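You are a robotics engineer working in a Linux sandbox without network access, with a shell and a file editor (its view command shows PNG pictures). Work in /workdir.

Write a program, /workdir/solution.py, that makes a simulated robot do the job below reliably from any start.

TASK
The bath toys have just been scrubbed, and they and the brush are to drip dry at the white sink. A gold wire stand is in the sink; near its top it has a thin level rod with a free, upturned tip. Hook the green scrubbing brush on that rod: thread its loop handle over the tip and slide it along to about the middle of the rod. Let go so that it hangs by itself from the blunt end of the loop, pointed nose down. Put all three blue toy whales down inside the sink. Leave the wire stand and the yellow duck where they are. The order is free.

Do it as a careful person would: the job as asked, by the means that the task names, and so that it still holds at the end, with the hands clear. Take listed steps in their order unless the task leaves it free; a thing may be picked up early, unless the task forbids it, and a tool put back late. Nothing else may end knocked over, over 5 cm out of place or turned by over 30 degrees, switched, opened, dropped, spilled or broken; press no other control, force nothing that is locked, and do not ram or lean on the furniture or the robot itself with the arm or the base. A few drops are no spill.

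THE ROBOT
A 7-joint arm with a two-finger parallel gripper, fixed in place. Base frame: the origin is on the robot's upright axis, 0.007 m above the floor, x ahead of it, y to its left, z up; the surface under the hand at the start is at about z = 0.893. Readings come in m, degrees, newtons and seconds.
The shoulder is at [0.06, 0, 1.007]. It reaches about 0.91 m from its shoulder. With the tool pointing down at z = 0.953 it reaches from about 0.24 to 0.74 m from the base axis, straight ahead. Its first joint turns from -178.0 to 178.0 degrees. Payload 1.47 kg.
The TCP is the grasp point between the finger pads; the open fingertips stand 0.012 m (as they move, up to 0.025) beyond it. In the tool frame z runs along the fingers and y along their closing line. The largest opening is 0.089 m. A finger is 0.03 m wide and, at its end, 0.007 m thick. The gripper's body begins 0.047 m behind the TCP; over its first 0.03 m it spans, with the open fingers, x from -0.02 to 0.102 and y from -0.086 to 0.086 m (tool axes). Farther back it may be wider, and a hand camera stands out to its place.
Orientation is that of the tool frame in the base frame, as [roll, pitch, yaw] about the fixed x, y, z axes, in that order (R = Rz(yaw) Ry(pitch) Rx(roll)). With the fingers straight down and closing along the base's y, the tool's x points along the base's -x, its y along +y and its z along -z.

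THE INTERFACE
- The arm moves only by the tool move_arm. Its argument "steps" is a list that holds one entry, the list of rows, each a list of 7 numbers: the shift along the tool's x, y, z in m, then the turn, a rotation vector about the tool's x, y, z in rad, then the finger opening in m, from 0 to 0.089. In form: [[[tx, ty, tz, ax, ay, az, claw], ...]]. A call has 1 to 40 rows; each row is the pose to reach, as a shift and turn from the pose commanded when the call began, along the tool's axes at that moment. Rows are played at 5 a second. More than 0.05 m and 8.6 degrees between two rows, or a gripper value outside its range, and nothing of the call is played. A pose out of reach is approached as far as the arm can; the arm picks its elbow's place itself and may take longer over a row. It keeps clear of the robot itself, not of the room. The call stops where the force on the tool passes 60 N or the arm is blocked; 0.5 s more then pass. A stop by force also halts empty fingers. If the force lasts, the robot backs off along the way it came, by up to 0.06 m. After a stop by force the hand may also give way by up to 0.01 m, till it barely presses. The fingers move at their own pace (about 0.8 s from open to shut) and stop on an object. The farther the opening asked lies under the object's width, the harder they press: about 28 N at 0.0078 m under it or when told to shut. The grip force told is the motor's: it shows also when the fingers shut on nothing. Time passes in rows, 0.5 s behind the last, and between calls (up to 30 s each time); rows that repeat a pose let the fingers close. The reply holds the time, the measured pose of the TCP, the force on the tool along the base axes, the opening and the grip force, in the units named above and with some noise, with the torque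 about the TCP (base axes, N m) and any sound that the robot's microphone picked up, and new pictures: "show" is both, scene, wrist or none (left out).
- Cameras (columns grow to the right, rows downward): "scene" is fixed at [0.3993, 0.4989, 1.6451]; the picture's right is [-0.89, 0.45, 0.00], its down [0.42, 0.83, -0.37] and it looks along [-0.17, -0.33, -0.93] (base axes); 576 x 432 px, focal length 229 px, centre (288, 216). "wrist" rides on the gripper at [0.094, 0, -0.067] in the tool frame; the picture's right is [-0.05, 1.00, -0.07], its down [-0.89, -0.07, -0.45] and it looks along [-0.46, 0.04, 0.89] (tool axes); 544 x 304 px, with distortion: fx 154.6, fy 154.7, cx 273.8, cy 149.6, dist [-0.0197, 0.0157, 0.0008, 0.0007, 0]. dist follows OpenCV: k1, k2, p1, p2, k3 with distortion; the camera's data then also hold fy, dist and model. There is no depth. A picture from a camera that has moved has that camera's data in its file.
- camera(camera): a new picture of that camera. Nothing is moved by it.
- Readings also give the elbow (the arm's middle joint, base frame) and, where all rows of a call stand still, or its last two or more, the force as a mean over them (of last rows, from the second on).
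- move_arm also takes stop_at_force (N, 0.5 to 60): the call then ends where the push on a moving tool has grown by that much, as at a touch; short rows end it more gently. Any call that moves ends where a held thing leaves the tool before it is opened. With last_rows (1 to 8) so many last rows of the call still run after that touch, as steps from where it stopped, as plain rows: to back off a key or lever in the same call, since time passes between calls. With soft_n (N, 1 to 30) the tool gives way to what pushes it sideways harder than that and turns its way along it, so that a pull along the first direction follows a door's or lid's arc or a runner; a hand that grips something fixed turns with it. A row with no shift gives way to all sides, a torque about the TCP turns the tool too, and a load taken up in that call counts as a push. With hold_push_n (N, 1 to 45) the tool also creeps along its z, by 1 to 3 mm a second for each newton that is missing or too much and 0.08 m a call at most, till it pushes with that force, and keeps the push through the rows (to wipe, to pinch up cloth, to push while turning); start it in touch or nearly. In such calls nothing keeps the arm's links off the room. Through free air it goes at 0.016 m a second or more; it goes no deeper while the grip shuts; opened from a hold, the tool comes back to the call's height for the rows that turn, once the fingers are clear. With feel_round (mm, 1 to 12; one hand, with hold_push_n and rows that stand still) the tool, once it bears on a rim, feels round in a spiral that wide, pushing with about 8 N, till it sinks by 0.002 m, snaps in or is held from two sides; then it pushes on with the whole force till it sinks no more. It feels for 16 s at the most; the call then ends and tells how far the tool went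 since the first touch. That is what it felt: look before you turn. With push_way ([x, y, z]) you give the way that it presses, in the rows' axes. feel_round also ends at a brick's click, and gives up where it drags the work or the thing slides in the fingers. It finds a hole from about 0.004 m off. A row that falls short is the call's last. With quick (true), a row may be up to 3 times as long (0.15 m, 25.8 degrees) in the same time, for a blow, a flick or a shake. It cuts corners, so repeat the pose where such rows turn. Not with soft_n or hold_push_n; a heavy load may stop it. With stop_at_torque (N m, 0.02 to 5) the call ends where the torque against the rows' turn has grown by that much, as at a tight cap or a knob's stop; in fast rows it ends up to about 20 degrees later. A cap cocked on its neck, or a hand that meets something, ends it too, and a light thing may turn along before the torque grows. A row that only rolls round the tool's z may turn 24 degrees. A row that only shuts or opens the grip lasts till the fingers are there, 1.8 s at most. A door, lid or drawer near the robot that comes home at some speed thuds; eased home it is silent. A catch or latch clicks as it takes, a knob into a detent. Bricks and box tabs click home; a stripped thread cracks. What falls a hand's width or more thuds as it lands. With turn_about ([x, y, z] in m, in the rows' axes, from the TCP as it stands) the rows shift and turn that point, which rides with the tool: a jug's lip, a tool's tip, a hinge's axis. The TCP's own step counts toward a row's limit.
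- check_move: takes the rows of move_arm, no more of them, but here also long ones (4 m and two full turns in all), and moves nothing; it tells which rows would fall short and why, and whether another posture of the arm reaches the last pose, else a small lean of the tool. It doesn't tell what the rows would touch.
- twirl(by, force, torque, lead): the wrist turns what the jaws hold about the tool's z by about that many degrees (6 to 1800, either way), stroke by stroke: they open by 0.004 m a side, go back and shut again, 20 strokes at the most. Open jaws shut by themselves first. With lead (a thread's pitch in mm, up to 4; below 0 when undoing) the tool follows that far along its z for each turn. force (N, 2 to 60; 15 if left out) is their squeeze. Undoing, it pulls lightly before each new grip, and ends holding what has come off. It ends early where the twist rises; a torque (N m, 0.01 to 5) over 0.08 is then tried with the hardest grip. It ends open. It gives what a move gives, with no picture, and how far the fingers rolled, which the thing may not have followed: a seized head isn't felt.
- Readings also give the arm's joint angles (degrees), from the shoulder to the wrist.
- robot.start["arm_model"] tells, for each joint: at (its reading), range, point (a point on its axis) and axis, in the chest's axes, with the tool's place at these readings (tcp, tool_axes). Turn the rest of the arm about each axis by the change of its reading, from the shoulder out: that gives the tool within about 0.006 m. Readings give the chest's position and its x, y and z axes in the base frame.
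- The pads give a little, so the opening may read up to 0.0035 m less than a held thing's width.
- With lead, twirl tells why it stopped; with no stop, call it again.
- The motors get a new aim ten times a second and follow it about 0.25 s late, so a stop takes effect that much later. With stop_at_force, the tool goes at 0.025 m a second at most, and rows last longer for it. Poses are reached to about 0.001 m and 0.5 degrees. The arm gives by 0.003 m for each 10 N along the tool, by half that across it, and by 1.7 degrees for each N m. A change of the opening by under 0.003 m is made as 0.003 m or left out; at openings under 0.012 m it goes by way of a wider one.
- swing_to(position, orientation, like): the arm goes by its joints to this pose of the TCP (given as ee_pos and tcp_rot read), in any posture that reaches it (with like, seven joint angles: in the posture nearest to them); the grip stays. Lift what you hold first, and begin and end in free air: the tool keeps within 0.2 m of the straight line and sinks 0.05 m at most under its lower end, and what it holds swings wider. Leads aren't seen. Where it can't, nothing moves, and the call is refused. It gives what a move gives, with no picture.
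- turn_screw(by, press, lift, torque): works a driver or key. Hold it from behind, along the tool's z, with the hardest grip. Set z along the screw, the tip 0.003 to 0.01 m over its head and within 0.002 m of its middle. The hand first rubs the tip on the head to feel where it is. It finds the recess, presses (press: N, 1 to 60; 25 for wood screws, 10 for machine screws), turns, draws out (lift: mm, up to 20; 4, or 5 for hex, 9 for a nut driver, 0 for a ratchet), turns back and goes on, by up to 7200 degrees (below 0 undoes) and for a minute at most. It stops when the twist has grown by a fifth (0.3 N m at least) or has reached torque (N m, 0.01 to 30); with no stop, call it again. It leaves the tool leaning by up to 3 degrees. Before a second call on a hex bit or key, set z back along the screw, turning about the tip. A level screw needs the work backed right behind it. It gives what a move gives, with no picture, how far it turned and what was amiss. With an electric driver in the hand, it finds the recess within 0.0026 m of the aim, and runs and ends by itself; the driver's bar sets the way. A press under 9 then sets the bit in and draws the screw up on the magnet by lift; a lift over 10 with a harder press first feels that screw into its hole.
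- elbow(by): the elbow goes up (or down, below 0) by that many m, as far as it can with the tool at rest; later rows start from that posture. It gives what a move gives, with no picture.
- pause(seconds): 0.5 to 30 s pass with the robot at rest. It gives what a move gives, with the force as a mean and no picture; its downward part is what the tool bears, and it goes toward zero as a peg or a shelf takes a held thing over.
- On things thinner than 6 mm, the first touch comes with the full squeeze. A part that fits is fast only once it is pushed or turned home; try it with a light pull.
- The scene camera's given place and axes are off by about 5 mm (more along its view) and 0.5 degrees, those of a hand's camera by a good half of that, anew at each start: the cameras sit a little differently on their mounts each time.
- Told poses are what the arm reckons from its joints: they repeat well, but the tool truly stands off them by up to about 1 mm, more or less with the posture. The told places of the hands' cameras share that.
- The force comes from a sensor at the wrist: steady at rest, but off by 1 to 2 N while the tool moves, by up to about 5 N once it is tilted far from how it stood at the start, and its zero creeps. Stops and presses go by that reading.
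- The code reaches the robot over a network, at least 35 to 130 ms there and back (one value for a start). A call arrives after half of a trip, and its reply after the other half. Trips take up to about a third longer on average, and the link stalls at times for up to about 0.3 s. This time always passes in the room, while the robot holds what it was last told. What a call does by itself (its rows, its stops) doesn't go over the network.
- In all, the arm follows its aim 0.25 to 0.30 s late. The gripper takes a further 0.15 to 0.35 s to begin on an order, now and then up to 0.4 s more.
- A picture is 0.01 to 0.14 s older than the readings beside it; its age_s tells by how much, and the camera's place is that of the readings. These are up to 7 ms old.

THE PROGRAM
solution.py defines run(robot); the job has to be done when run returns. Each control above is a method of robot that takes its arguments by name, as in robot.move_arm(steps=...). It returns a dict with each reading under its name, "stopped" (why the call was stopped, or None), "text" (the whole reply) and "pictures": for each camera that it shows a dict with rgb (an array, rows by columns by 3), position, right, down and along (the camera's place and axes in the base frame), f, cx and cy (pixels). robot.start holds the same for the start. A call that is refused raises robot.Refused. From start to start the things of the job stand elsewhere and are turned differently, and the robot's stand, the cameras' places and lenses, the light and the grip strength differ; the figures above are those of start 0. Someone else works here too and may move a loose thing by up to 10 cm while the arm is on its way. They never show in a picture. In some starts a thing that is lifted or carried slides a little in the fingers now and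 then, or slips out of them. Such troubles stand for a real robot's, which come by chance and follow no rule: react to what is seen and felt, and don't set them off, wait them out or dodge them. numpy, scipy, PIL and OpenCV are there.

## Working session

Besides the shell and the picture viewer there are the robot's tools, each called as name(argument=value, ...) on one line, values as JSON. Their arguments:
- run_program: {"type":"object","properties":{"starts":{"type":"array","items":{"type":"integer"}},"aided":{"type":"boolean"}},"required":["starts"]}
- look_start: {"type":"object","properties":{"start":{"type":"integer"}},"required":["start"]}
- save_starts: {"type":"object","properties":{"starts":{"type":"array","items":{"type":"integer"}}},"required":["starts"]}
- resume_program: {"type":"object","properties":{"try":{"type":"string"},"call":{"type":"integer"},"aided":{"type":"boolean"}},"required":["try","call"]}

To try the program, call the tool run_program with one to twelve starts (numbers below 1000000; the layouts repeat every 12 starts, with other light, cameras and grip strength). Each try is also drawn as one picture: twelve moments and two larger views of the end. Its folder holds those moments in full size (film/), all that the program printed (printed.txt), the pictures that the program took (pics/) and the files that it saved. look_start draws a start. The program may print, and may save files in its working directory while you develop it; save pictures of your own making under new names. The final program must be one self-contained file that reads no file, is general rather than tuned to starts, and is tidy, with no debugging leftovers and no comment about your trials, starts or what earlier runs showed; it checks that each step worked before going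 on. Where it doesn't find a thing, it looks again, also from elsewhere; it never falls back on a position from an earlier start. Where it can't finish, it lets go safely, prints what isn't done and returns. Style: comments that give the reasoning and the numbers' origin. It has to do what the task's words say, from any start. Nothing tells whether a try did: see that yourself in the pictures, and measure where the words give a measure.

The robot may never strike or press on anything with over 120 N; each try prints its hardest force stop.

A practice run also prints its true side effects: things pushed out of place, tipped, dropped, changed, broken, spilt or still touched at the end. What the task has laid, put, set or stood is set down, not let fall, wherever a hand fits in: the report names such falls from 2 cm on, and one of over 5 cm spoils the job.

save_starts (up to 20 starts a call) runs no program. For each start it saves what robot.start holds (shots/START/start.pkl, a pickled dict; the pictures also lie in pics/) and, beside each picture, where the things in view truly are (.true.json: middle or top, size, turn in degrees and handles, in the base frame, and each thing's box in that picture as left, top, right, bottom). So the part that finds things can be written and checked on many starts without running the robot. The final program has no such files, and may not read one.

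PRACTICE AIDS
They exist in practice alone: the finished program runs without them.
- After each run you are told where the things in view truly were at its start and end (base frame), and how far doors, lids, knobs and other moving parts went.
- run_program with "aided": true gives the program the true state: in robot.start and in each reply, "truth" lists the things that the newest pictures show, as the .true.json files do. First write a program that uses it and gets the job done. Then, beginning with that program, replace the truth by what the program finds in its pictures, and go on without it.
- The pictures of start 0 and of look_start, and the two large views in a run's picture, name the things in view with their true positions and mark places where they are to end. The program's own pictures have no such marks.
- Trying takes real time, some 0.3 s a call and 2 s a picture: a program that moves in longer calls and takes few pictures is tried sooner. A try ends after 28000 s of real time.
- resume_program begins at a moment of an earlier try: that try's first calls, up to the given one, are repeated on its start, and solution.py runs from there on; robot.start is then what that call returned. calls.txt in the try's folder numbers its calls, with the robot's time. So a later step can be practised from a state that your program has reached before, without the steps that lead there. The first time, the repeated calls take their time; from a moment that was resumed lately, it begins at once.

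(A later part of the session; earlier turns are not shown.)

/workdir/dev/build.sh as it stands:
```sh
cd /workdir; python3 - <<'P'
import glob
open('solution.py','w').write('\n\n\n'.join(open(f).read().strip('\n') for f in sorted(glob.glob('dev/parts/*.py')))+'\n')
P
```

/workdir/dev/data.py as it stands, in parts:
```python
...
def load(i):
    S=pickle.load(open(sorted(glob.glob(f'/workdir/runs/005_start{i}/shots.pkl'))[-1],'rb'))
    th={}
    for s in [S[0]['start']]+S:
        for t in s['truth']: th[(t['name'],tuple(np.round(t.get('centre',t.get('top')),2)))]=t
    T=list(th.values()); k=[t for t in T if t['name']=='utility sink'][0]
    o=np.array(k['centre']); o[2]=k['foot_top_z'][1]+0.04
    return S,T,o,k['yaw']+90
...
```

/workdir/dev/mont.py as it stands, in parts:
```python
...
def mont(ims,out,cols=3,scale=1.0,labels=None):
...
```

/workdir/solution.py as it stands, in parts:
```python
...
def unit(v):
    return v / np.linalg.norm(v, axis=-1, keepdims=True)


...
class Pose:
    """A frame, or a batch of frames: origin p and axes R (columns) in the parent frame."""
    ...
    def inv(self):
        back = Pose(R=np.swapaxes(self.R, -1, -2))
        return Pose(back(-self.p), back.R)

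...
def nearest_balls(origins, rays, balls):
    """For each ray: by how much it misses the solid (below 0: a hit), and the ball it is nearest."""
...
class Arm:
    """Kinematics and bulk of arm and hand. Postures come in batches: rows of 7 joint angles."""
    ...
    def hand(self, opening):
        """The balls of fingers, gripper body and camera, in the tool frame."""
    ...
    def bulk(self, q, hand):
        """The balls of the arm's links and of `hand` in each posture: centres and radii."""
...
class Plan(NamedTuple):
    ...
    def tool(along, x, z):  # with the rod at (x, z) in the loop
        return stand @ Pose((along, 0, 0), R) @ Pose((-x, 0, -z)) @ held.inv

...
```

```bash
cd /workdir && cat dev/parts/50_arm.py dev/parts/60_planning.py; cat dev/t_plan.py dev/data.py
```

```text
# ---------------------------------------------------------------- the arm's model

class Arm:
    """Kinematics and bulk of arm and hand. Postures come in batches: rows of 7 joint angles."""

    def __init__(self, start, camera):
        model = start["arm_model"]
        chest = Pose(start["chest position"], np.transpose(start["chest axes"]))
        self.at = np.radians(model["at"])
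        # Close to a joint's end the arm swings its elbow round to go on; 8 degrees keep it from that.
        self.low, self.high = (np.radians(model["range"]) + [8 * DEG, -8 * DEG]).T
        self.points = chest(np.vstack([model["point"], model["tcp"]]))
        self.axes = unit(np.array(model["axis"]) @ chest.R.T)
        self.tool = Rotation.from_matrix(chest.R @ np.transpose(model["tool_axes"])).as_matrix()
        self.shoulder, self.camera = self.points[0], camera

    def forward(self, q):
        """The TCP, the tool's axes, and a point and the axis of every joint."""
        q = np.atleast_2d(q)
        R, place = np.tile(np.eye(3), (len(q), 1, 1)), self.shoulder
        points, axes = np.empty((2, len(q), 7, 3))
        for j, axis in enumerate(self.axes):
            points[:, j], axes[:, j] = place, R @ axis
            angle, cross = (q[:, j] - self.at[j])[:, None, None], np.cross(np.eye(3), axis)
            R = R @ (np.eye(3) + np.sin(angle) * cross + (1 - np.cos(angle)) * (cross @ cross))
            place = place + R @ (self.points[j + 1] - self.points[j])
        return place, R @ self.tool, points, axes

    def pose(self, q):
        p, R, _, _ = self.forward(q)
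        return Pose(p[0], R[0])

    def solve(self, p, R, q, rounds=20):
        """The postures near `q` that bring the tool to these poses, and which of them get there."""
        q = np.array(np.atleast_2d(q), float)
        for _ in range(rounds):
            tcp, tool, points, axes = self.forward(q)
            miss = np.hstack([p - tcp, 0.3 * Rotation.from_matrix(R @ tool.transpose(0, 2, 1)).as_rotvec()])
            if np.abs(miss).max() < 1e-4:
                break
            J = np.concatenate([np.cross(axes, tcp[:, None] - points), 0.3 * axes], axis=2)
            step = (J @ np.linalg.solve(J.transpose(0, 2, 1) @ J + 2e-4 * np.eye(6), miss[..., None]))[..., 0]
            step /= np.maximum(1, np.abs(step).max(axis=1, keepdims=True) / 0.4)
            q = np.clip(q + step, self.low, self.high)
            q[:, 3] = np.maximum(q[:, 3], STRAIGHT_ELBOW)
        return q, np.linalg.norm(miss, axis=1) < 0.001

    def seeds(self, tools, swivel):
        """Elbow-up postures that face these poses, the elbow swung aside by `swivel`."""
        bearing = np.arctan2(*(tools.p - self.shoulder).T[1::-1])
        q = np.radians([0, 0, 0, 100, 0, 80, 0]) + np.outer(bearing, [1, 0, 0, 0, 0, 0, 0])
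        q += np.outer(swivel, [1, 0, -1, 0, 0, 0, 0])
        twist = self.forward(q)[1].transpose(0, 2, 1) @ tools.R
        q[:, 6] = np.arctan2(twist[:, 1, 0] - twist[:, 0, 1], twist[:, 0, 0] + twist[:, 1, 1])
        return q

    def hand(self, opening):
        """The balls of fingers, gripper body and camera, in the tool frame."""
        y, z = opening / 2, fingertip(opening)
        finger = [chain(0.012, (x, y + 0.0035, z - 0.005, 0.005), (x, y + 0.006, z - 0.038, 0.008))
                  for x in (-0.01, 0, 0.01)]
        link = chain(0.018, (0, y + 0.009, z - 0.053, 0.015), (0, y + 0.024, -0.052, 0.02))
        body = [chain(0.03, (x, 0.033, -0.072, 0.027), (x, 0.02, -0.13, 0.029)) for x in (-0.013, 0.013)]
        camera = chain(0.025, (*self.camera((0, 0, -0.012)), 0.023), (0.04, 0, -0.13, 0.015))
        return np.vstack([mirrored(np.vstack(finger + [link] + body)), camera, (-0.048, 0, -0.115, 0.03)])

    def bulk(self, q, hand):
        """The balls of the arm's links and of `hand` in each posture: centres and radii."""
        tcp, tool, points, axes = self.forward(q)
        joint, along, ahead, across, aside, radius = LINKS.T
        links = (points[:, joint.astype(int)] + ahead[:, None] * axes[:, along.astype(int)]
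                 + aside[:, None] * axes[:, across.astype(int)])
        carried = tcp[:, None] + hand[:, :3] @ tool.transpose(0, 2, 1)
        return np.concatenate([links, carried], axis=1), np.r_[radius, hand[:, 3]]
# ---------------------------------------------------------------- planning

def skin(balls):
    """Points about 7 mm apart on the balls' surfaces (on golden-angle spirals)."""
    points = []
    for *centre, radius in balls:
        count = int(np.clip(4 * np.pi * (radius / 0.007) ** 2, 6, 500))
        z, angle = np.linspace(-1, 1, count), np.arange(count) * 137.5 * DEG
        ring = np.sqrt(1 - z ** 2)
        points.append(centre + radius * np.column_stack([ring * np.cos(angle), ring * np.sin(angle), z]))
    return np.vstack(points)


class Planner:
    """Rates postures and ways by how near they come to furniture, clutter and loose things.

    A cost of about 1 is a touch. Costs are soft, as the clutter's hull is larger than the clutter.
    """

    def __init__(self, arm, room, clutter, solids, random):
        self.arm, self.room, self.random = arm, room, random
        foot = np.where(clutter[:, 1] > SINK_SIDE, 0, SINK_FLOOR)
        columns = [(clutter - down * UP)[clutter[:, 2] - down > foot] for down in np.arange(0, TALLEST, 0.012)]
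        self.tree = cKDTree(np.vstack([room(np.vstack(columns)), skin(np.vstack([PEDESTAL, *solids]))]))

    def distance(self, points):
        distance = self.tree.query(points, eps=0.1, distance_upper_bound=0.11)[0]
        local = self.room.inv(points).astype(np.float32)
        for box in FURNITURE.astype(np.float32):
            x, y, z = (np.maximum(low - local[..., k], local[..., k] - high) for k, (low, high) in enumerate(box))
            outside = np.sqrt(x.clip(0) ** 2 + y.clip(0) ** 2 + z.clip(0) ** 2)
            distance = np.minimum(distance, outside + np.maximum(np.maximum(x, y), z).clip(max=0))
        return distance

    def risk(self, q, hand, berth=0.0):
        """The cost of each posture. A fingertip wants 7 mm of room, the arm 30 mm, plus the berth."""
        centres, radii = self.arm.bulk(q, hand)
        gaps = self.distance(centres) - radii
        # The hand's bulky parts also have to clear the upper arm and the forearm.
        bulky = (np.arange(len(radii)) >= len(LINKS)) & (radii > 0.015)
        own = np.linalg.norm(centres[:, bulky, None] - centres[:, None, :11], axis=3) - radii[:11]
        gaps[:, bulky] = np.minimum(gaps[:, bulky], own.min(axis=2) - radii[bulky] + berth)
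        return (1 - gaps / (0.004 + 0.6 * radii + berth)).clip(0) ** 3 @ (radii / 0.03)

    def rate(self, way, hand, cost, q):
        """Follow batches of tool poses, one after the other, from `q`: the postures and the total costs."""
        cost, q, postures = np.array(cost, float), np.array(np.broadcast_to(q, (len(cost), 7))), []
        for poses in way:
            alive = np.flatnonzero(cost < np.inf)
            if len(alive):
                solved, reached = self.arm.solve(poses[alive].p, poses[alive].R, q[alive])
                if postures:  # a large change of posture on a short way means a singular one nearby
                    cost[alive] += 3 * (np.abs(solved - q[alive]).max(axis=1) - 0.5).clip(0)
                else:  # the elbow up and the wrist unturned leave most room for later corrections
                    cost[alive] += 0.08 * solved[:, 2] ** 2 + 0.03 * solved[:, 4] ** 2
                cost[alive] += (np.abs(solved[:, 6]) - 150 * DEG).clip(0) + (42 * DEG - solved[:, 3]).clip(0)
                q[alive] = solved
                cost[alive[~reached]] = np.inf
                cost[alive[reached]] += self.risk(solved[reached], hand)
            postures.append(q.copy())
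        return np.stack(postures, axis=1), cost

    def search(self, make, size, first=700):
        """The cheapest plan that `make` gives for `size` numbers between -1 and 1 each.

        `make` turns a batch of such numbers into (ways, postures, costs). The search draws at
        random and then ever more closely around the best draws.
        """
        x = self.random.uniform(-1, 1, (first, size))
        for spread in np.geomspace(0.3, 0.03, 7):
            best = x[np.argsort(make(*x.T)[2])[:12]]
            shifts = self.random.normal(0, spread, (168, size)) * (self.random.random((168, size)) < 0.6)
            x = np.vstack([best, np.repeat(best, 14, axis=0) + shifts]).clip(-1, 1)
        way, postures, cost = make(*x.T)
        index = np.argmin(cost)
        return Plan([poses[index] for poses in way], postures[index], cost[index])

    def waypoints(self, start, goal, count=160):
        """Postures that may be of use between two others: raised and drawn in, or high and in between."""
        draw = self.random.uniform
        via = start + (goal - start) * draw(-0.6, 1.6, (count, 1)).clip(0, 1)
        high = via.copy()
        high[:, 0] += self.random.normal(0, 0.15, count)
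        high[:, 1], high[:, 3] = draw(-0.5, 0.5, count), draw(0.9, 1.7, count)
        high[:, [2, 4]] *= draw(0, 1, (count, 1))
        high[:, 5] = np.pi - high[:, 1] - high[:, 3] - draw(0, 0.8, count)  # the tool down or tilted outward
        via[::2] += (high - via)[::2] * draw(0.2, 1.3, (count // 2, 1)).clip(max=1)
        p, R, _, _ = self.arm.forward(via[1::2])
        p += draw([-0.06, -0.06, 0.03], [0.06, 0.06, 0.3], p.shape)
        p[:, :2] -= (p - self.arm.shoulder)[:, :2] * draw(0, 0.2, (len(p), 1))
        via[1::2] = self.arm.solve(p, R, via[1::2], 10)[0]
        return via.clip(self.arm.low, self.arm.high)

    def route(self, start, goal, hand, laden):
        """Postures that lead from start to goal by straight joint moves, and the worst risk on the way."""
        via = self.waypoints(start, goal)
        nodes = np.vstack([start, goal, via[np.argsort(self.risk(via, hand, 0.03).round(1), kind="stable")[:70]]])
        tcp = self.arm.forward(nodes)[0]
        costs = (0.03 + 0.3 * np.linalg.norm(tcp - tcp[:, None], axis=2)
                 + 0.05 * np.abs(nodes - nodes[:, None]).max(axis=2))
        risks = {}
        for _ in range(400):  # only the legs of the route that looks cheapest are looked into
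            before = dijkstra(costs, indices=0, return_predecessors=True)[1]
            path = [1]
            while path[0]:
                path.insert(0, before[path[0]])
            legs = list(zip(path, path[1:]))
            if all(leg in risks for leg in legs):
                return nodes[path[1:]], max(risks[leg] for leg in legs)
            for a, b in (leg for leg in legs if leg not in risks):
                sweep = np.abs(nodes[b] - nodes[a]) * [0.7, 0.7, 0.5, 0.5, 0.3, 0.3, 0.12]  # lever arms
                q = np.linspace(nodes[a], nodes[b], int(np.linalg.norm(sweep) / 0.035) + 3)
                # The berth shrinks towards both ends, which lie close to the work.
                from_ends = np.minimum(np.abs(q - start).max(axis=1), np.abs(q - goal).max(axis=1))
                risk = self.risk(q, hand, np.minimum(0.06 * from_ends, 0.03)[:, None])[from_ends > 0]
                over_floor = np.mean(self.room.inv(self.arm.forward(q)[0])[:, 0] < SINK_X[0])
                risks[a, b] = risks[b, a] = risk.max()
                costs[a, b] = costs[b, a] = costs[a, b] * (1 + 3 * laden * over_floor) + risk.sum()
        return nodes[1:2], np.inf


class Plan(NamedTuple):
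    way: list  # tool poses
    postures: np.ndarray  # one for each pose
    cost: float


def tool_down(yaw, pitch, roll, flip):
    """Tool axes that point down and close along y, with the camera on the +x side (-x if flipped),
    rolled about x, pitched to point towards +x, and then yawed."""
    return turn("z", yaw) @ turn("y", -pitch) @ turn("x", roll + np.pi) @ turn("z", np.pi * flip)


def picking_way(tools):
    """From the grip back to where the hand hovers over the thing."""
    back = unit(UP - 0.5 * tools.R[..., 2])
    return [tools.nudged(distance * back) for distance in (0, 0.03, 0.075)]


def plan_whale_grip(planner, whale):
    def make(yaw, pitch, roll, side, swivel):
        yaw, pitch, roll = 1.1 * yaw, pitch, 0.4 * roll
        tools = Pose(whale.pose.p, tool_down(heading(whale.pose) + yaw, pitch, roll, side < 0))
        # The fingertips go 12 mm past the body's middle, or as far as leaves 6 mm under them.
        lift = (np.abs(tools.R[:, 2]) @ [0.015, 0.034, 0.012] + 0.006 - WHALE_REST * whale.scale).clip(0)
        tools = (tools @ Pose((0, 0, -0.011))).nudged(np.outer(lift, UP))
        cost = yaw ** 2 + (yaw / 0.9) ** 6 + 0.5 * pitch ** 2 + roll ** 2 + 0.5 * (lift / 0.009) ** 4
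        way = picking_way(tools)
        return way, *planner.rate(way, hand, cost, planner.arm.seeds(tools, swivel))

    hand = planner.arm.hand(WHALES.opening)
    return planner.search(make, 5)


def hanging_way(stand, held, swing):
    """Tool poses for a brush held so: before the tip, over it, at the middle, lowered, and backed off.

    The nose points down and the loop away from the uprights. The brush leans by 14 degrees, which
    puts its centre of mass (at z = 0.035) under the rod, so that it does not swing when let go.
    """
    R = turn("z", swing) @ turn("x", 14 * DEG) @ np.array([[0, -1, 0], [0, 0, 1], [-1, 0, 0.0]])

    def tool(along, x, z):  # with the rod at (x, z) in the loop
        return stand @ Pose((along, 0, 0), R) @ Pose((-x, 0, -z)) @ held.inv

    lowered = tool(0, LOOP_END, 0.048)
    return [tool(-0.125, -0.022, 0.05), tool(-0.06, -0.022, 0.05), tool(0, -0.022, 0.05), lowered,
            lowered @ Pose((0, 0, -0.085))]


def rate_hanging(planner, stand, held, swing, swivel, cost=0):
    way = hanging_way(stand, held, 0.25 * swing)
    hand = planner.arm.hand(BRUSHES.opening)
    return way, *planner.rate(way, hand, cost + swing ** 2, planner.arm.seeds(way[0], swivel))


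def plan_hanging(planner, stand, held):
    return planner.search(lambda swing, swivel: rate_hanging(planner, stand, held, swing, swivel), 2, 100)


def plan_brush_grip(planner, brush, stand):
    """A grip on the loop's bar. Pitched towards the nose, the hand then hangs it from above."""
    def make(along, pitch, roll, side, swivel, swing, later_swivel):
        pitch, roll, flip = (30 + 25 * pitch) * DEG, 0.2 * roll, side < -0.3
        grips = Pose(BAR + np.outer(along + 1, [0.006, 0, 0]), tool_down(0, pitch, roll, flip))
        grips = grips @ Pose((0, 0, -0.013))  # the fingertips stay out of the rod's way
        cost = 1.5 * (pitch - 33 * DEG) ** 2 + 20 * roll ** 2 + 0.5 * flip + 0.02 * along ** 2
        way = picking_way(brush.pose @ grips)
        postures, cost = planner.rate(way, hand, cost, planner.arm.seeds(way[0], swivel))
        return way, postures, rate_hanging(planner, stand, grips.inv, swing, later_swivel, cost)[2]

    hand = planner.arm.hand(BRUSHES.opening)
    return planner.search(make, 7)


def plan_setting_down(planner, held, opening):
    """A way from free floor of the sink up to over its rim, for a whale held so."""
    room = planner.room

    def make(x, y, yaw, lean_x, lean_y, swivel, short, out_x, out_y):
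        spots = np.column_stack([np.interp(x, (-1, 1), SINK_X), SINK_SIDE * y, np.full_like(x, SINK_FLOOR)])
        # A whale that is let go leaning a little rocks back onto its flat belly. Only where rim and
        # stand leave the wrist no room does the hand stop short of the floor.
        lean, short = 0.6 * np.column_stack([lean_x, lean_y, 0 * x]), 0.035 * short.clip(0)
        whales = Pose(room(spots), turn("z", 4 * yaw)).nudged(np.outer(WHALE_REST + short, UP), lean)
        cost = 1.5 * np.sum(lean ** 2, axis=1) + 150 * short + 300 * (short - 0.014).clip(0)
        for part, need in (((0, 0, 0), 0.045), ((0.038, 0, 0.025), 0.025)):  # room for body and tail
            over = np.column_stack([whales(part)[:, :2], room(spots)[:, 2] + 0.045])
            cost += 30 * (1 - planner.distance(over) / need).clip(0) ** 2
        cost += 100 * (0.075 - np.linalg.norm((spots - DRAIN[0, :3])[:, :2], axis=1)).clip(0)
        out = np.column_stack([0.08 * out_x, 0.08 * out_y, 0 * x])
        cost += 0.05 * (out_x ** 2 + out_y ** 2)
        way = [(whales @ held.inv).nudged(share * (out + 0.4 * UP)) for share in np.linspace(0, 1, 7)]
        return way, *planner.rate(way, hand, cost, planner.arm.seeds(way[0], swivel))

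    hand = planner.arm.hand(opening)
    return planner.search(make, 9, 1500)
import sys,time,os;sys.path[:0]=['dev','.']
from data import *;from mont import mont
from solution import *
if not os.path.exists('/tmp/worlds.pkl'):
    W={}
    for i in range(12):
        S,T,V,room=ready(i);VC=[v for v in V if room.inv(v.pose.p)[1]>0.2];VS=[v for v in V if abs(room.inv(v.pose.p)[1])<0.5]
        g=level_grid((COUNTER_FRONT-0.02,WALL-0.015),(COUNTER_END,1.5),0,0.004)
        F=find_things(VC,BRUSHES,room(g),1)[:1]+find_things(VC,WHALES,room(g),3)[:3];st,_=refine_stand(VS,find_stand(VS,room))
        W[i]=(S[0]['start'],V[0].tool.inv@V[0].pose,room,st,F,np.vstack([counter_clutter(V,room,F),sink_clutter(VS,room,st)]))
    pickle.dump(W,open('/tmp/worlds.pkl','wb'))
W=pickle.load(open('/tmp/worlds.pkl','rb'));rng=np.random.default_rng(0);ims=[]
D=lambda q:np.degrees(q).round().astype(int)
def worst(P,q,hand):
    c,r=P.arm.bulk(q,hand);g=(P.distance(c)-r).min(0)*1000;n=len(LINKS);return 'arm %d(#%d) hand %d fing %d'%(g[:n].min(),g[:n].argmin(),g[n:][r[n:]>.012].min(),g[n:][r[n:]<.012].min())
for i in map(int,sys.argv[1:]):
    s,cam,room,st,F,C=W[i];arm=Arm(s,cam);print('=== ',i,room.inv(arm.shoulder))
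    mk=lambda L:Planner(arm,room,C,[placed(st,STAND)]+[placed(t.pose,t.kind.bulk,t.scale) for t in L],rng)
    t=time.time();P=mk(F[1:]);hand=arm.hand(0.06);g=plan_brush_grip(P,F[0],st);held=g.way[0].inv@F[0].pose;h=plan_hanging(P,st,held)
    print('brush %.2f %.2f'%(g.cost,h.cost),D(g.postures[0]),worst(P,g.postures,hand),D(h.postures[0]),worst(P,h.postures,hand),'%.1fs'%(time.time()-t),end='')
    t=time.time();r,risk=P.route(g.postures[-1],h.postures[0],np.vstack([arm.hand(.026),placed(held,BRUSHES.bulk)]),1);print('   route',len(r),'%.2f %.1fs'%(risk,time.time()-t))
    L=[Thing(BRUSHES,h.way[3]@held)]+F[1:];last=h.postures[-1];hand=arm.hand(0.076)
    for n,w in enumerate(sorted(F[1:],key=lambda w:np.linalg.norm(w.pose.p-arm.shoulder))):
        L.remove(w);t=time.time();P=mk(L);g=plan_whale_grip(P,w);held=g.way[0].inv@w.pose
        print(' whale r%.2f %.2f'%(np.linalg.norm((w.pose.p-arm.shoulder)[:2]),g.cost),'tilt %d'%np.degrees(np.arccos(-g.way[0].R[2,2])),worst(P,g.postures,hand),'%.1fs'%(time.time()-t),end='')
        t=time.time();h=plan_setting_down(P,held,0.06)
        print(' | place %.2f'%h.cost,room.inv((h.way[0]@held).p),worst(P,h.postures,arm.hand(.06)),'%.1fs'%(time.time()-t),end='')
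        t=time.time();r0,risk0=P.route(last,g.postures[-1],arm.hand(.06),0);r,risk=P.route(g.postures[-1],h.postures[-1],np.vstack([arm.hand(.045),placed(held,WHALES.bulk)]),1);print(' | routes',len(r0),len(r),'%.2f %.2f %.1fs'%(risk0,risk,time.time()-t))
        L.append(Thing(WHALES,h.way[0]@held));last=h.postures[-1]
import pickle,glob,numpy as np
from scipy.spatial.transform import Rotation as Ro
def load(i):
    S=pickle.load(open(sorted(glob.glob(f'/workdir/runs/005_start{i}/shots.pkl'))[-1],'rb'))
    th={}
    for s in [S[0]['start']]+S:
        for t in s['truth']: th[(t['name'],tuple(np.round(t.get('centre',t.get('top')),2)))]=t
    T=list(th.values()); k=[t for t in T if t['name']=='utility sink'][0]
    o=np.array(k['centre']); o[2]=k['foot_top_z'][1]+0.04
    return S,T,o,k['yaw']+90
def views(S,mount=None):
    import solution as so
    return [so.View(s,so.Pose(s['p'],s['R']),s.get('w',0.089),mount or so.Pose(),np.ones(3,np.float32)) for s in S if s['rgb'].shape[0]==304]
def ready(i):
    import solution as so
    S,T,o,y=load(i);m,room=pickle.load(open('/tmp/rooms.pkl','rb'))[i];V=views(S,m);w=so.find_white(V,room)
    for v in V:v.calibrate(m,w)
    return S,T,V,room
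def yawof(R): return np.degrees(np.arctan2(R[1,0],R[0,0]))
def wrap(a): return (a+180)%360-180
np.set_printoptions(precision=3,suppress=True,linewidth=200)
```

```bash
cd /workdir && cat runs/005_start0/solution.py; echo ------; cat runs/007_start6/solution.py; ls /tmp/*.pkl; cat dev/t_arm.py; cat dev/mont.py
```

```text
import numpy as np, cv2, pickle
from scipy.spatial.transform import Rotation as Ro
np.set_printoptions(precision=4,suppress=True,linewidth=200)
def rot(r): return Ro.from_euler('xyz',r['tcp_rot'],degrees=True).as_matrix()
def Rz(d): return Ro.from_euler('z',d,degrees=True).as_matrix()
def Ry(d): return Ro.from_euler('y',d,degrees=True).as_matrix()
def Rx(d): return Ro.from_euler('x',d,degrees=True).as_matrix()
DOWN=np.diag([-1.,1,-1])
class A:
    def __init__(s,robot):
        s.r=robot; s.last=robot.start; s.w=0.089; s.shots=[]
    @property
    def p(s): return np.array(s.last['ee_pos'])
    @property
    def R(s): return rot(s.last)
    def go(s,p,R=None,w=None,step=0.04,ang=8,**kw):
        R=s.R if R is None else R
        if w is not None: s.w=w
        d=s.R.T@(np.array(p)-s.p); a=Ro.from_matrix(s.R.T@R).as_rotvec()
        n=int(max(1,np.ceil(np.linalg.norm(d)/step),np.ceil(np.degrees(np.linalg.norm(a))/ang)))
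        rows=[[*(d*k/n),*(a*k/n),s.w] for k in range(1,n+1)]
        s.last=s.r.move_arm(steps=[[[float(x) for x in r] for r in rows]],**kw)
        print('go',np.array(p),'err',s.p-p,round(np.degrees(Ro.from_matrix(s.R.T@R).magnitude()),2),s.last['stopped'],s.last['joint angles'],s.last['elbow'],s.last['force'],s.last['gripper_width'],s.last['t'])
        return s.last
    def shot(s,cam='wrist'):
        r=s.r.camera(camera=cam); pic=dict(r['pictures'][cam]); pic['p']=s.p; pic['R']=s.R; pic['truth']=r.get('truth'); pic['q']=s.last['joint angles']
        s.shots.append(pic); return pic
    def save(s): pickle.dump(s.shots,open('shots.pkl','wb'))
class Kinematics:
    def __init__(self, start):
        model = start["arm_model"]
        origin = np.array(start["chest position"])
        chest = np.array(start["chest axes"]).T
        self.at = np.radians(model["at"])
        self.low, self.high = np.radians(model["range"]).T
        self.points = np.array(model["point"]) @ chest.T + origin
        self.axes = np.array(model["axis"]) @ chest.T
        self.axes /= np.linalg.norm(self.axes, axis=1)[:, None]
        self.tcp = chest @ model["tcp"] + origin
        self.tool = Ro.from_matrix(chest @ np.array(model["tool_axes"]).T).as_matrix()
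        self.cross = np.array([np.cross(np.eye(3), a) for a in self.axes])
    def forward(self, q):
        q = np.atleast_2d(q); n = len(q)
        turn = np.broadcast_to(np.eye(3), (n, 3, 3)); place = np.broadcast_to(self.points[0], (n, 3))
        points, axes = np.empty((n, 7, 3)), np.empty((n, 7, 3))
        for j in range(7):
            points[:, j], axes[:, j] = place, turn @ self.axes[j]
            a = (q[:, j] - self.at[j])[:, None, None]; k = self.cross[j]
            turn = turn @ (np.eye(3) + np.sin(a) * k + (1 - np.cos(a)) * (k @ k))
            place = place + turn @ ((self.points[j + 1] if j < 6 else self.tcp) - self.points[j])
        return place, turn @ self.tool, points, axes
    def solve(self, p, R, q, rounds=40):
        q = np.array(np.atleast_2d(q), float)
        for _ in range(rounds):
            tcp, tool, points, axes = self.forward(q)
            err = np.c_[p - tcp, 0.3 * Ro.from_matrix(R @ tool.transpose(0, 2, 1)).as_rotvec()]
            J = np.concatenate([np.cross(axes, tcp[:, None] - points), 0.3 * axes], axis=2)
            dq = (J @ np.linalg.solve(J.transpose(0, 2, 1) @ J + 1e-4 * np.eye(6), err[..., None]))[..., 0]
            dq *= np.minimum(1, 0.3 / np.abs(dq).max(axis=1, keepdims=True).clip(1e-9))
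            q = np.clip(q + dq, self.low, self.high)
        return q, np.linalg.norm(err, axis=1)
def run(robot):
    a=A(robot); k=Kinematics(robot.start)
    w=robot.start['pictures']['wrist']; cp=a.R.T@(w['position']-a.p); ca=a.R.T@w['along']; lean=np.degrees(np.arctan2(-ca[0],ca[2]))
    n=int(np.ceil((1.31-a.p[2])/0.04)); a.last=robot.move_arm(steps=[[[0,0,-(1.31-a.p[2])*(i+1)/n,0,0,0,0.089] for i in range(n)]])
    def swing(q):
        p,R,_,_=k.forward(q)
        try: a.last=robot.swing_to(position=p[0].tolist(),orientation=Ro.from_matrix(R[0]).as_euler('xyz',degrees=True).tolist(),like=np.degrees(q).tolist())
        except robot.Refused as e: print('refused',e)
    def post(r,z,tilt,az,q7=0):
        q,e=k.solve(np.array([0.06+r,0,z]),Ry(-tilt)@Rz(180)@DOWN,np.radians([0,-20,0,90,0,60,0])); q=q[0]; q[0]+=np.radians(az); q[6]=np.radians(q7)
        if e[0]>1e-3: print('ik',e)
        return q
    back=168*np.sign(a.last['joint angles'][6])
    for az in (60,20,-20): swing(post(0.34,1.31,0,az,back)); a.shot()
    T={t['name']:t for s in [robot.start]+a.shots for t in s['truth']}
    o=np.array(T['utility sink']['centre']); o[2]=T['utility sink']['foot_top_z'][1]+0.04; R=Rz(T['utility sink']['yaw']+90)
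    for Y in (-0.15,0.05,0.25,0.43,0.61,0.79):
        c=o+R@[-0.33,Y,0]-[0.06,0,0]; r=np.clip(np.hypot(*c[:2])+0.09,0.34,0.6)
        swing(post(r,o[2]+0.39,np.interp(r,[0.42,0.6],[0,20]),np.degrees(np.arctan2(c[1],c[0])),back)); a.shot()
    for Y in (0.8,0.63,0.47,0.31,0.15,0,-0.15):
        c=o+R@[-0.12,Y,0]-[0.06,0,0]; r=np.clip(np.hypot(*c[:2])-0.04,0.44,0.68)
        swing(post(r,o[2]+0.37,np.interp(r,[0.5,0.68],[28,40]),np.degrees(np.arctan2(c[1],c[0])))); a.shot()
    a.shots[0]['start']={k:v for k,v in robot.start.items()}
    a.save()
------
import numpy as np, cv2, pickle
from scipy.spatial.transform import Rotation as Ro
np.set_printoptions(precision=4,suppress=True,linewidth=200)
def rot(r): return Ro.from_euler('xyz',r['tcp_rot'],degrees=True).as_matrix()
def Rz(d): return Ro.from_euler('z',d,degrees=True).as_matrix()
def Ry(d): return Ro.from_euler('y',d,degrees=True).as_matrix()
def Rx(d): return Ro.from_euler('x',d,degrees=True).as_matrix()
DOWN=np.diag([-1.,1,-1])
class A:
    def __init__(s,robot):
        s.r=robot; s.last=robot.start; s.w=0.089; s.shots=[]
    @property
    def p(s): return np.array(s.last['ee_pos'])
    @property
    def R(s): return rot(s.last)
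    def go(s,p,R=None,w=None,step=0.04,ang=8,**kw):
        R=s.R if R is None else R
        if w is not None: s.w=w
        d=s.R.T@(np.array(p)-s.p); a=Ro.from_matrix(s.R.T@R).as_rotvec()
        n=int(max(1,np.ceil(np.linalg.norm(d)/step),np.ceil(np.degrees(np.linalg.norm(a))/ang)))
        rows=[[*(d*k/n),*(a*k/n),s.w] for k in range(1,n+1)]
        s.last=s.r.move_arm(steps=[[[float(x) for x in r] for r in rows]],**kw)
        print('go',np.array(p),'err',s.p-p,round(np.degrees(Ro.from_matrix(s.R.T@R).magnitude()),2),s.last['stopped'],s.last['joint angles'],s.last['elbow'],s.last['force'],s.last['gripper_width'],s.last['t'])
        return s.last
    def shot(s,cam='wrist'):
        r=s.r.camera(camera=cam); pic=dict(r['pictures'][cam]); pic['p']=s.p; pic['R']=s.R; pic['truth']=r.get('truth'); pic['q']=s.last['joint angles']
        s.shots.append(pic); return pic
    def save(s): pickle.dump(s.shots,open('shots.pkl','wb'))
class Kinematics:
    def __init__(self, start):
        model = start["arm_model"]
        origin = np.array(start["chest position"])
        chest = np.array(start["chest axes"]).T
        self.at = np.radians(model["at"])
        self.low, self.high = np.radians(model["range"]).T
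        self.points = np.array(model["point"]) @ chest.T + origin
        self.axes = np.array(model["axis"]) @ chest.T
        self.axes /= np.linalg.norm(self.axes, axis=1)[:, None]
        self.tcp = chest @ model["tcp"] + origin
        self.tool = Ro.from_matrix(chest @ np.array(model["tool_axes"]).T).as_matrix()
        self.cross = np.array([np.cross(np.eye(3), a) for a in self.axes])
    def forward(self, q):
        q = np.atleast_2d(q); n = len(q)
        turn = np.broadcast_to(np.eye(3), (n, 3, 3)); place = np.broadcast_to(self.points[0], (n, 3))
        points, axes = np.empty((n, 7, 3)), np.empty((n, 7, 3))
        for j in range(7):
            points[:, j], axes[:, j] = place, turn @ self.axes[j]
            a = (q[:, j] - self.at[j])[:, None, None]; k = self.cross[j]
            turn = turn @ (np.eye(3) + np.sin(a) * k + (1 - np.cos(a)) * (k @ k))
            place = place + turn @ ((self.points[j + 1] if j < 6 else self.tcp) - self.points[j])
        return place, turn @ self.tool, points, axes
    def solve(self, p, R, q, rounds=40):
        q = np.array(np.atleast_2d(q), float)
        for _ in range(rounds):
            tcp, tool, points, axes = self.forward(q)
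            err = np.c_[p - tcp, 0.3 * Ro.from_matrix(R @ tool.transpose(0, 2, 1)).as_rotvec()]
            J = np.concatenate([np.cross(axes, tcp[:, None] - points), 0.3 * axes], axis=2)
            dq = (J @ np.linalg.solve(J.transpose(0, 2, 1) @ J + 1e-4 * np.eye(6), err[..., None]))[..., 0]
            dq *= np.minimum(1, 0.3 / np.abs(dq).max(axis=1, keepdims=True).clip(1e-9))
            q = np.clip(q + dq, self.low, self.high)
        return q, np.linalg.norm(err, axis=1)
def run(robot):
    a=A(robot); k=Kinematics(robot.start)
    a.go([a.p[0],a.p[1],1.3])
    def swing(p,R,q7=0):
        az=np.degrees(np.arctan2(p[1],p[0]-.06))
        q,e=k.solve(np.array(p),R,np.radians([az,-10,0,100,0,80,q7])); q=q[0]
        a.last=robot.swing_to(position=list(p),orientation=Ro.from_matrix(R).as_euler('xyz',degrees=True).tolist(),like=np.degrees(q).tolist())
        print('swing',e,np.degrees(q).round(),a.last['joint angles'],a.last['stopped'],a.last['force'],a.last['gripper_width'])
    def tr(n):
        s=a.shot(); print('   ',[(t['centre'],t['yaw'],t['tilt']) for t in s['truth'] if t['name']==n],a.last['finger_force'])
        return [t for t in s['truth'] if t['name']==n]
    T={t['name']:t for t in robot.start['truth']}
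    rod=np.array(T['roll stand arm']['top'])-[0,0,0.003]; Rs=Rz(T['roll stand arm']['yaw']+90)
    f=np.radians(40); z=np.array([np.sin(f),0,-np.cos(f)]); x=np.array([np.cos(f),0,np.sin(f)]); G=np.c_[x,np.cross(z,x),z]
    g=np.array([0.003,0,0.076])-z*0.013
    t=T['scrubbing brush']
    for i in range(3):
        b=np.array(t['centre'])-[0,0,0.042]; Rb=Rz(t['yaw'])
        if i==0: swing(b+[0,0,0.35],Rb@G)
        a.go(b+Rb@g+[0,0,0.08],Rb@G,0.06); a.go(b+Rb@g+[0,0,0.04],Rb@G); t=tr('scrubbing brush')[0]
    a.go(b+Rb@g,Rb@G,step=0.02); a.go(a.p,w=0); tr('scrubbing brush')
    a.go(a.p+[0,0,0.2],step=0.03); print(robot.pause(seconds=0.5)['force']); tr('scrubbing brush')
    H=Rs@np.array([[0,-1,0],[0,0,1],[-1,0,0.]])
    at=lambda s,bx: rod+Rs@[s,0,0]+H@(g-[bx,0,0.052])
    swing(at(-0.125,-0.022)+Rs@[0,0.05,0.05],H@G)
    a.go(at(-0.125,-0.022),H@G); tr('scrubbing brush')
    a.go(at(-0.06,-0.022),H@G,stop_at_force=3); tr('scrubbing brush')
    a.go(at(0,-0.022),H@G,stop_at_force=3); print(robot.pause(seconds=0.5)['force'])
    for bx in (-0.048,-0.05,-0.052,-0.054,-0.055):
        a.go(at(0,bx),H@G,step=0.005,stop_at_force=3); print(robot.pause(seconds=0.5)['force'])
    tr('scrubbing brush'); a.shot('scene')
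    a.go(a.p,w=0.06); tr('scrubbing brush')
    a.go(a.p-a.R[:,2]*0.08,step=0.015); tr('scrubbing brush'); a.shot('scene')
    a.go(a.p+[0,0,0.12])
    w=[t for t in robot.start['truth'] if t['name']=='toy whale'][0]
    for i in range(2):
        c=np.array(w['centre']); c[2]=w['foot_top_z'][0]; c+=Rz(w['yaw'])@[0,-0.008,0.028]; R=Rz(w['yaw']-90)@DOWN
        if i==0: swing(c+[0,0,0.2],R)
        a.go(c+[0,0,0.05],R,0.075); w=min(tr('toy whale'),key=lambda t:np.linalg.norm(t['centre']-c))
    a.go(c,R,step=0.02); a.go(c,R,w=0); tr('toy whale')
    a.go(c+[0,0,0.18],R); tr('toy whale')
    swing([0.45,0.1,1.28],Ry(-20)@Rz(180)@DOWN);swing([0.4,-0.35,1.25],Rz(-40)@Ry(-20)@Rz(180)@DOWN)
    R=Rz(180)@DOWN
    swing([0.58,-0.43,1.0],R); a.go([0.58,-0.43,0.64],R); tr('toy whale'); a.shot('scene')
    a.go([0.58,-0.43,0.56],R,step=0.005,stop_at_force=3); print(a.last['text']); tr('toy whale')
    a.go(a.p,w=0.075);a.go(a.p+[0,0,0.1]); tr('toy whale'); a.go(a.p+[0,0,0.3])
    a.save()
/tmp/rooms.pkl
/tmp/worlds.pkl
import sys,time;sys.path[:0]=['dev','.']
from data import *;from mont import mont
from solution import *
ims=[]
L=[(s,s['pictures']['scene'],s['joint angles']) for s in (pickle.load(open(f'shots/{i}/start.pkl','rb')) for i in (0,5,6,8))]
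L+=[(L[2][0],x,x['q']) for x in pickle.load(open('runs/007_start6/shots.pkl','rb')) if x['rgb'].shape[0]>400][1:]
for s,pic,q in L:
    w=s['pictures']['wrist'];tool=Pose(s['ee_pos'],Ro.from_euler('xyz',s['tcp_rot'],degrees=True).as_matrix())
    arm=Arm(s,tool.inv@Pose(w['position'],np.column_stack([w[k] for k in('right','down','along')])))
    C,r=arm.bulk(np.radians(q),arm.hand(0.089));B=np.c_[C[0],r]
    cam=Pose(pic['position'],np.column_stack([pic[k] for k in('right','down','along')]));k=2
    im=cv2.resize(pic['rgb'][:,:,::-1],None,fx=k,fy=k,interpolation=cv2.INTER_CUBIC)
    c=cam.inv(B[:,:3]);px=(c[:,:2]/c[:,2:]*pic['f']+[pic['cx'],pic['cy']])*k;m=((px.min(0)+px.max(0))/2).astype(int);x0,y0=np.maximum(m-[330,260],0)
    u,v=np.meshgrid(np.arange(x0,x0+660),np.arange(y0,y0+520));d=unit(np.stack([((u+.5)/k-pic['cx'])/pic['f'],((v+.5)/k-pic['cy'])/pic['f'],u*0+1],-1))@cam.R.T
    M=(nearest_balls(cam.p[None],d.reshape(-1,3),B)[0]<0).reshape(u.shape).astype(np.uint8);im=im[y0:y0+520,x0:x0+660].copy();M=M[:im.shape[0],:im.shape[1]]
    im[M!=cv2.erode(M,np.ones((3,3)))]=(0,0,255);ims.append(im)
print(len(B));mont(ims,'v/m.png',3,0.95)
import cv2,numpy as np,sys
def mont(ims,out,cols=3,scale=1.0,labels=None):
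    h=max(i.shape[0] for i in ims); w=max(i.shape[1] for i in ims)
    ts=[]
    for k,i in enumerate(ims):
        t=np.zeros((h,w,3),np.uint8); t[:i.shape[0],:i.shape[1]]=i
        if scale!=1: t=cv2.resize(t,None,fx=scale,fy=scale,interpolation=cv2.INTER_CUBIC if scale>1 else cv2.INTER_AREA)
        cv2.putText(t,str(labels[k] if labels else k),(4,16),0,0.55,(0,0,255),2); ts.append(t)
    while len(ts)%cols: ts.append(np.zeros_like(ts[0]))
    cv2.imwrite(out,np.vstack([np.hstack(ts[i:i+cols]) for i in range(0,len(ts),cols)]))
if __name__=='__main__':
    fs=sys.argv[4:]
    mont([cv2.imread(f) for f in fs],sys.argv[1],int(sys.argv[2]),float(sys.argv[3]),[f.split('/')[-1][:-4] for f in fs])
```

View /workdir/start0/pics/000_scene.png

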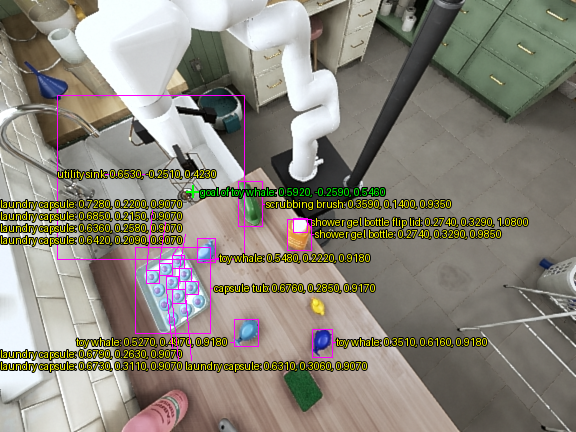

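```bash
cd /workdir && sh dev/build.sh && cat > dev/t_turn.py <<'E'
import sys,time;sys.path[:0]=['dev','.']
from data import *;from mont import mont
from solution import *
ims=[]
s,L=pickle.load(open('runs/008_start0/shots.pkl','rb'))
w=s['pictures']['wrist'];tool=Pose(s['ee_pos'],Ro.from_euler('xyz',s['tcp_rot'],degrees=True).as_matrix())
arm=Arm(s,tool.inv@Pose(w['position'],np.column_stack([w[k] for k in('right','down','along')])))
for x in L[1:]:
    pic=x['pictures']['scene'];q=x['joint angles'];print(q)
    C,r=arm.bulk(np.radians(q),arm.hand(0.089));B=np.c_[C[0],r]
    cam=Pose(pic['position'],np.column_stack([pic[k] for k in('right','down','along')]));k=2
    im=cv2.resize(pic['rgb'][:,:,::-1],None,fx=k,fy=k,interpolation=cv2.INTER_CUBIC)
    c=cam.inv(B[10:,:3]);px=(c[:,:2]/c[:,2:]*pic['f']+[pic['cx'],pic['cy']])*k;m=((px.min(0)+px.max(0))/2).astype(int);x0,y0=np.maximum(m-[230,230],0)
    u,v=np.meshgrid(np.arange(x0,x0+460),np.arange(y0,y0+460));d=unit(np.stack([((u+.5)/k-pic['cx'])/pic['f'],((v+.5)/k-pic['cy'])/pic['f'],u*0+1],-1))@cam.R.T
    M=(nearest_balls(cam.p[None],d.reshape(-1,3),B)[0]<0).reshape(u.shape).astype(np.uint8);im=im[y0:y0+460,x0:x0+460].copy();M=M[:im.shape[0],:im.shape[1]]
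    im[M!=cv2.erode(M,np.ones((3,3)))]=(0,0,255);ims.append(im)
print(len(B));mont(ims,'v/m.png',4,1)
E
python3 dev/t_turn.py
```

```text
[84.2, 8.0, -2.2, 80.0, -159.0, 164.9, 0.7]
[80.7, 8.1, 1.3, 79.9, -140.5, 165.0, -0.5]
[77.2, 7.9, 5.6, 80.4, -116.4, 165.6, -0.7]
[74.3, 8.1, 8.7, 80.1, -91.5, 166.1, -0.2]
[80.6, 8.1, 1.6, 79.9, -65.1, 165.2, 0.2]
[80.0, 7.9, 2.4, 80.3, -45.1, 165.2, 0.5]
[80.0, 7.9, 2.3, 80.2, -22.0, 165.1, 0.5]
[80.5, 8.0, 1.6, 80.0, 0.1, 165.0, 0.4]
[81.1, 7.9, 1.1, 80.2, 22.0, 164.9, 0.3]
[81.0, 7.9, 1.0, 80.0, 45.0, 164.8, 0.0]
[80.5, 8.1, 1.8, 79.7, 64.8, 164.9, 0.2]
[78.5, 8.1, 3.9, 80.0, 89.6, 164.6, 0.3]
[81.9, 7.9, 0.1, 80.2, 114.9, 165.0, 0.1]
[77.6, 8.0, 4.9, 79.9, 138.4, 164.6, -0.9]
[73.6, 8.2, 9.2, 79.6, 156.4, 164.6, -2.2]
69
```

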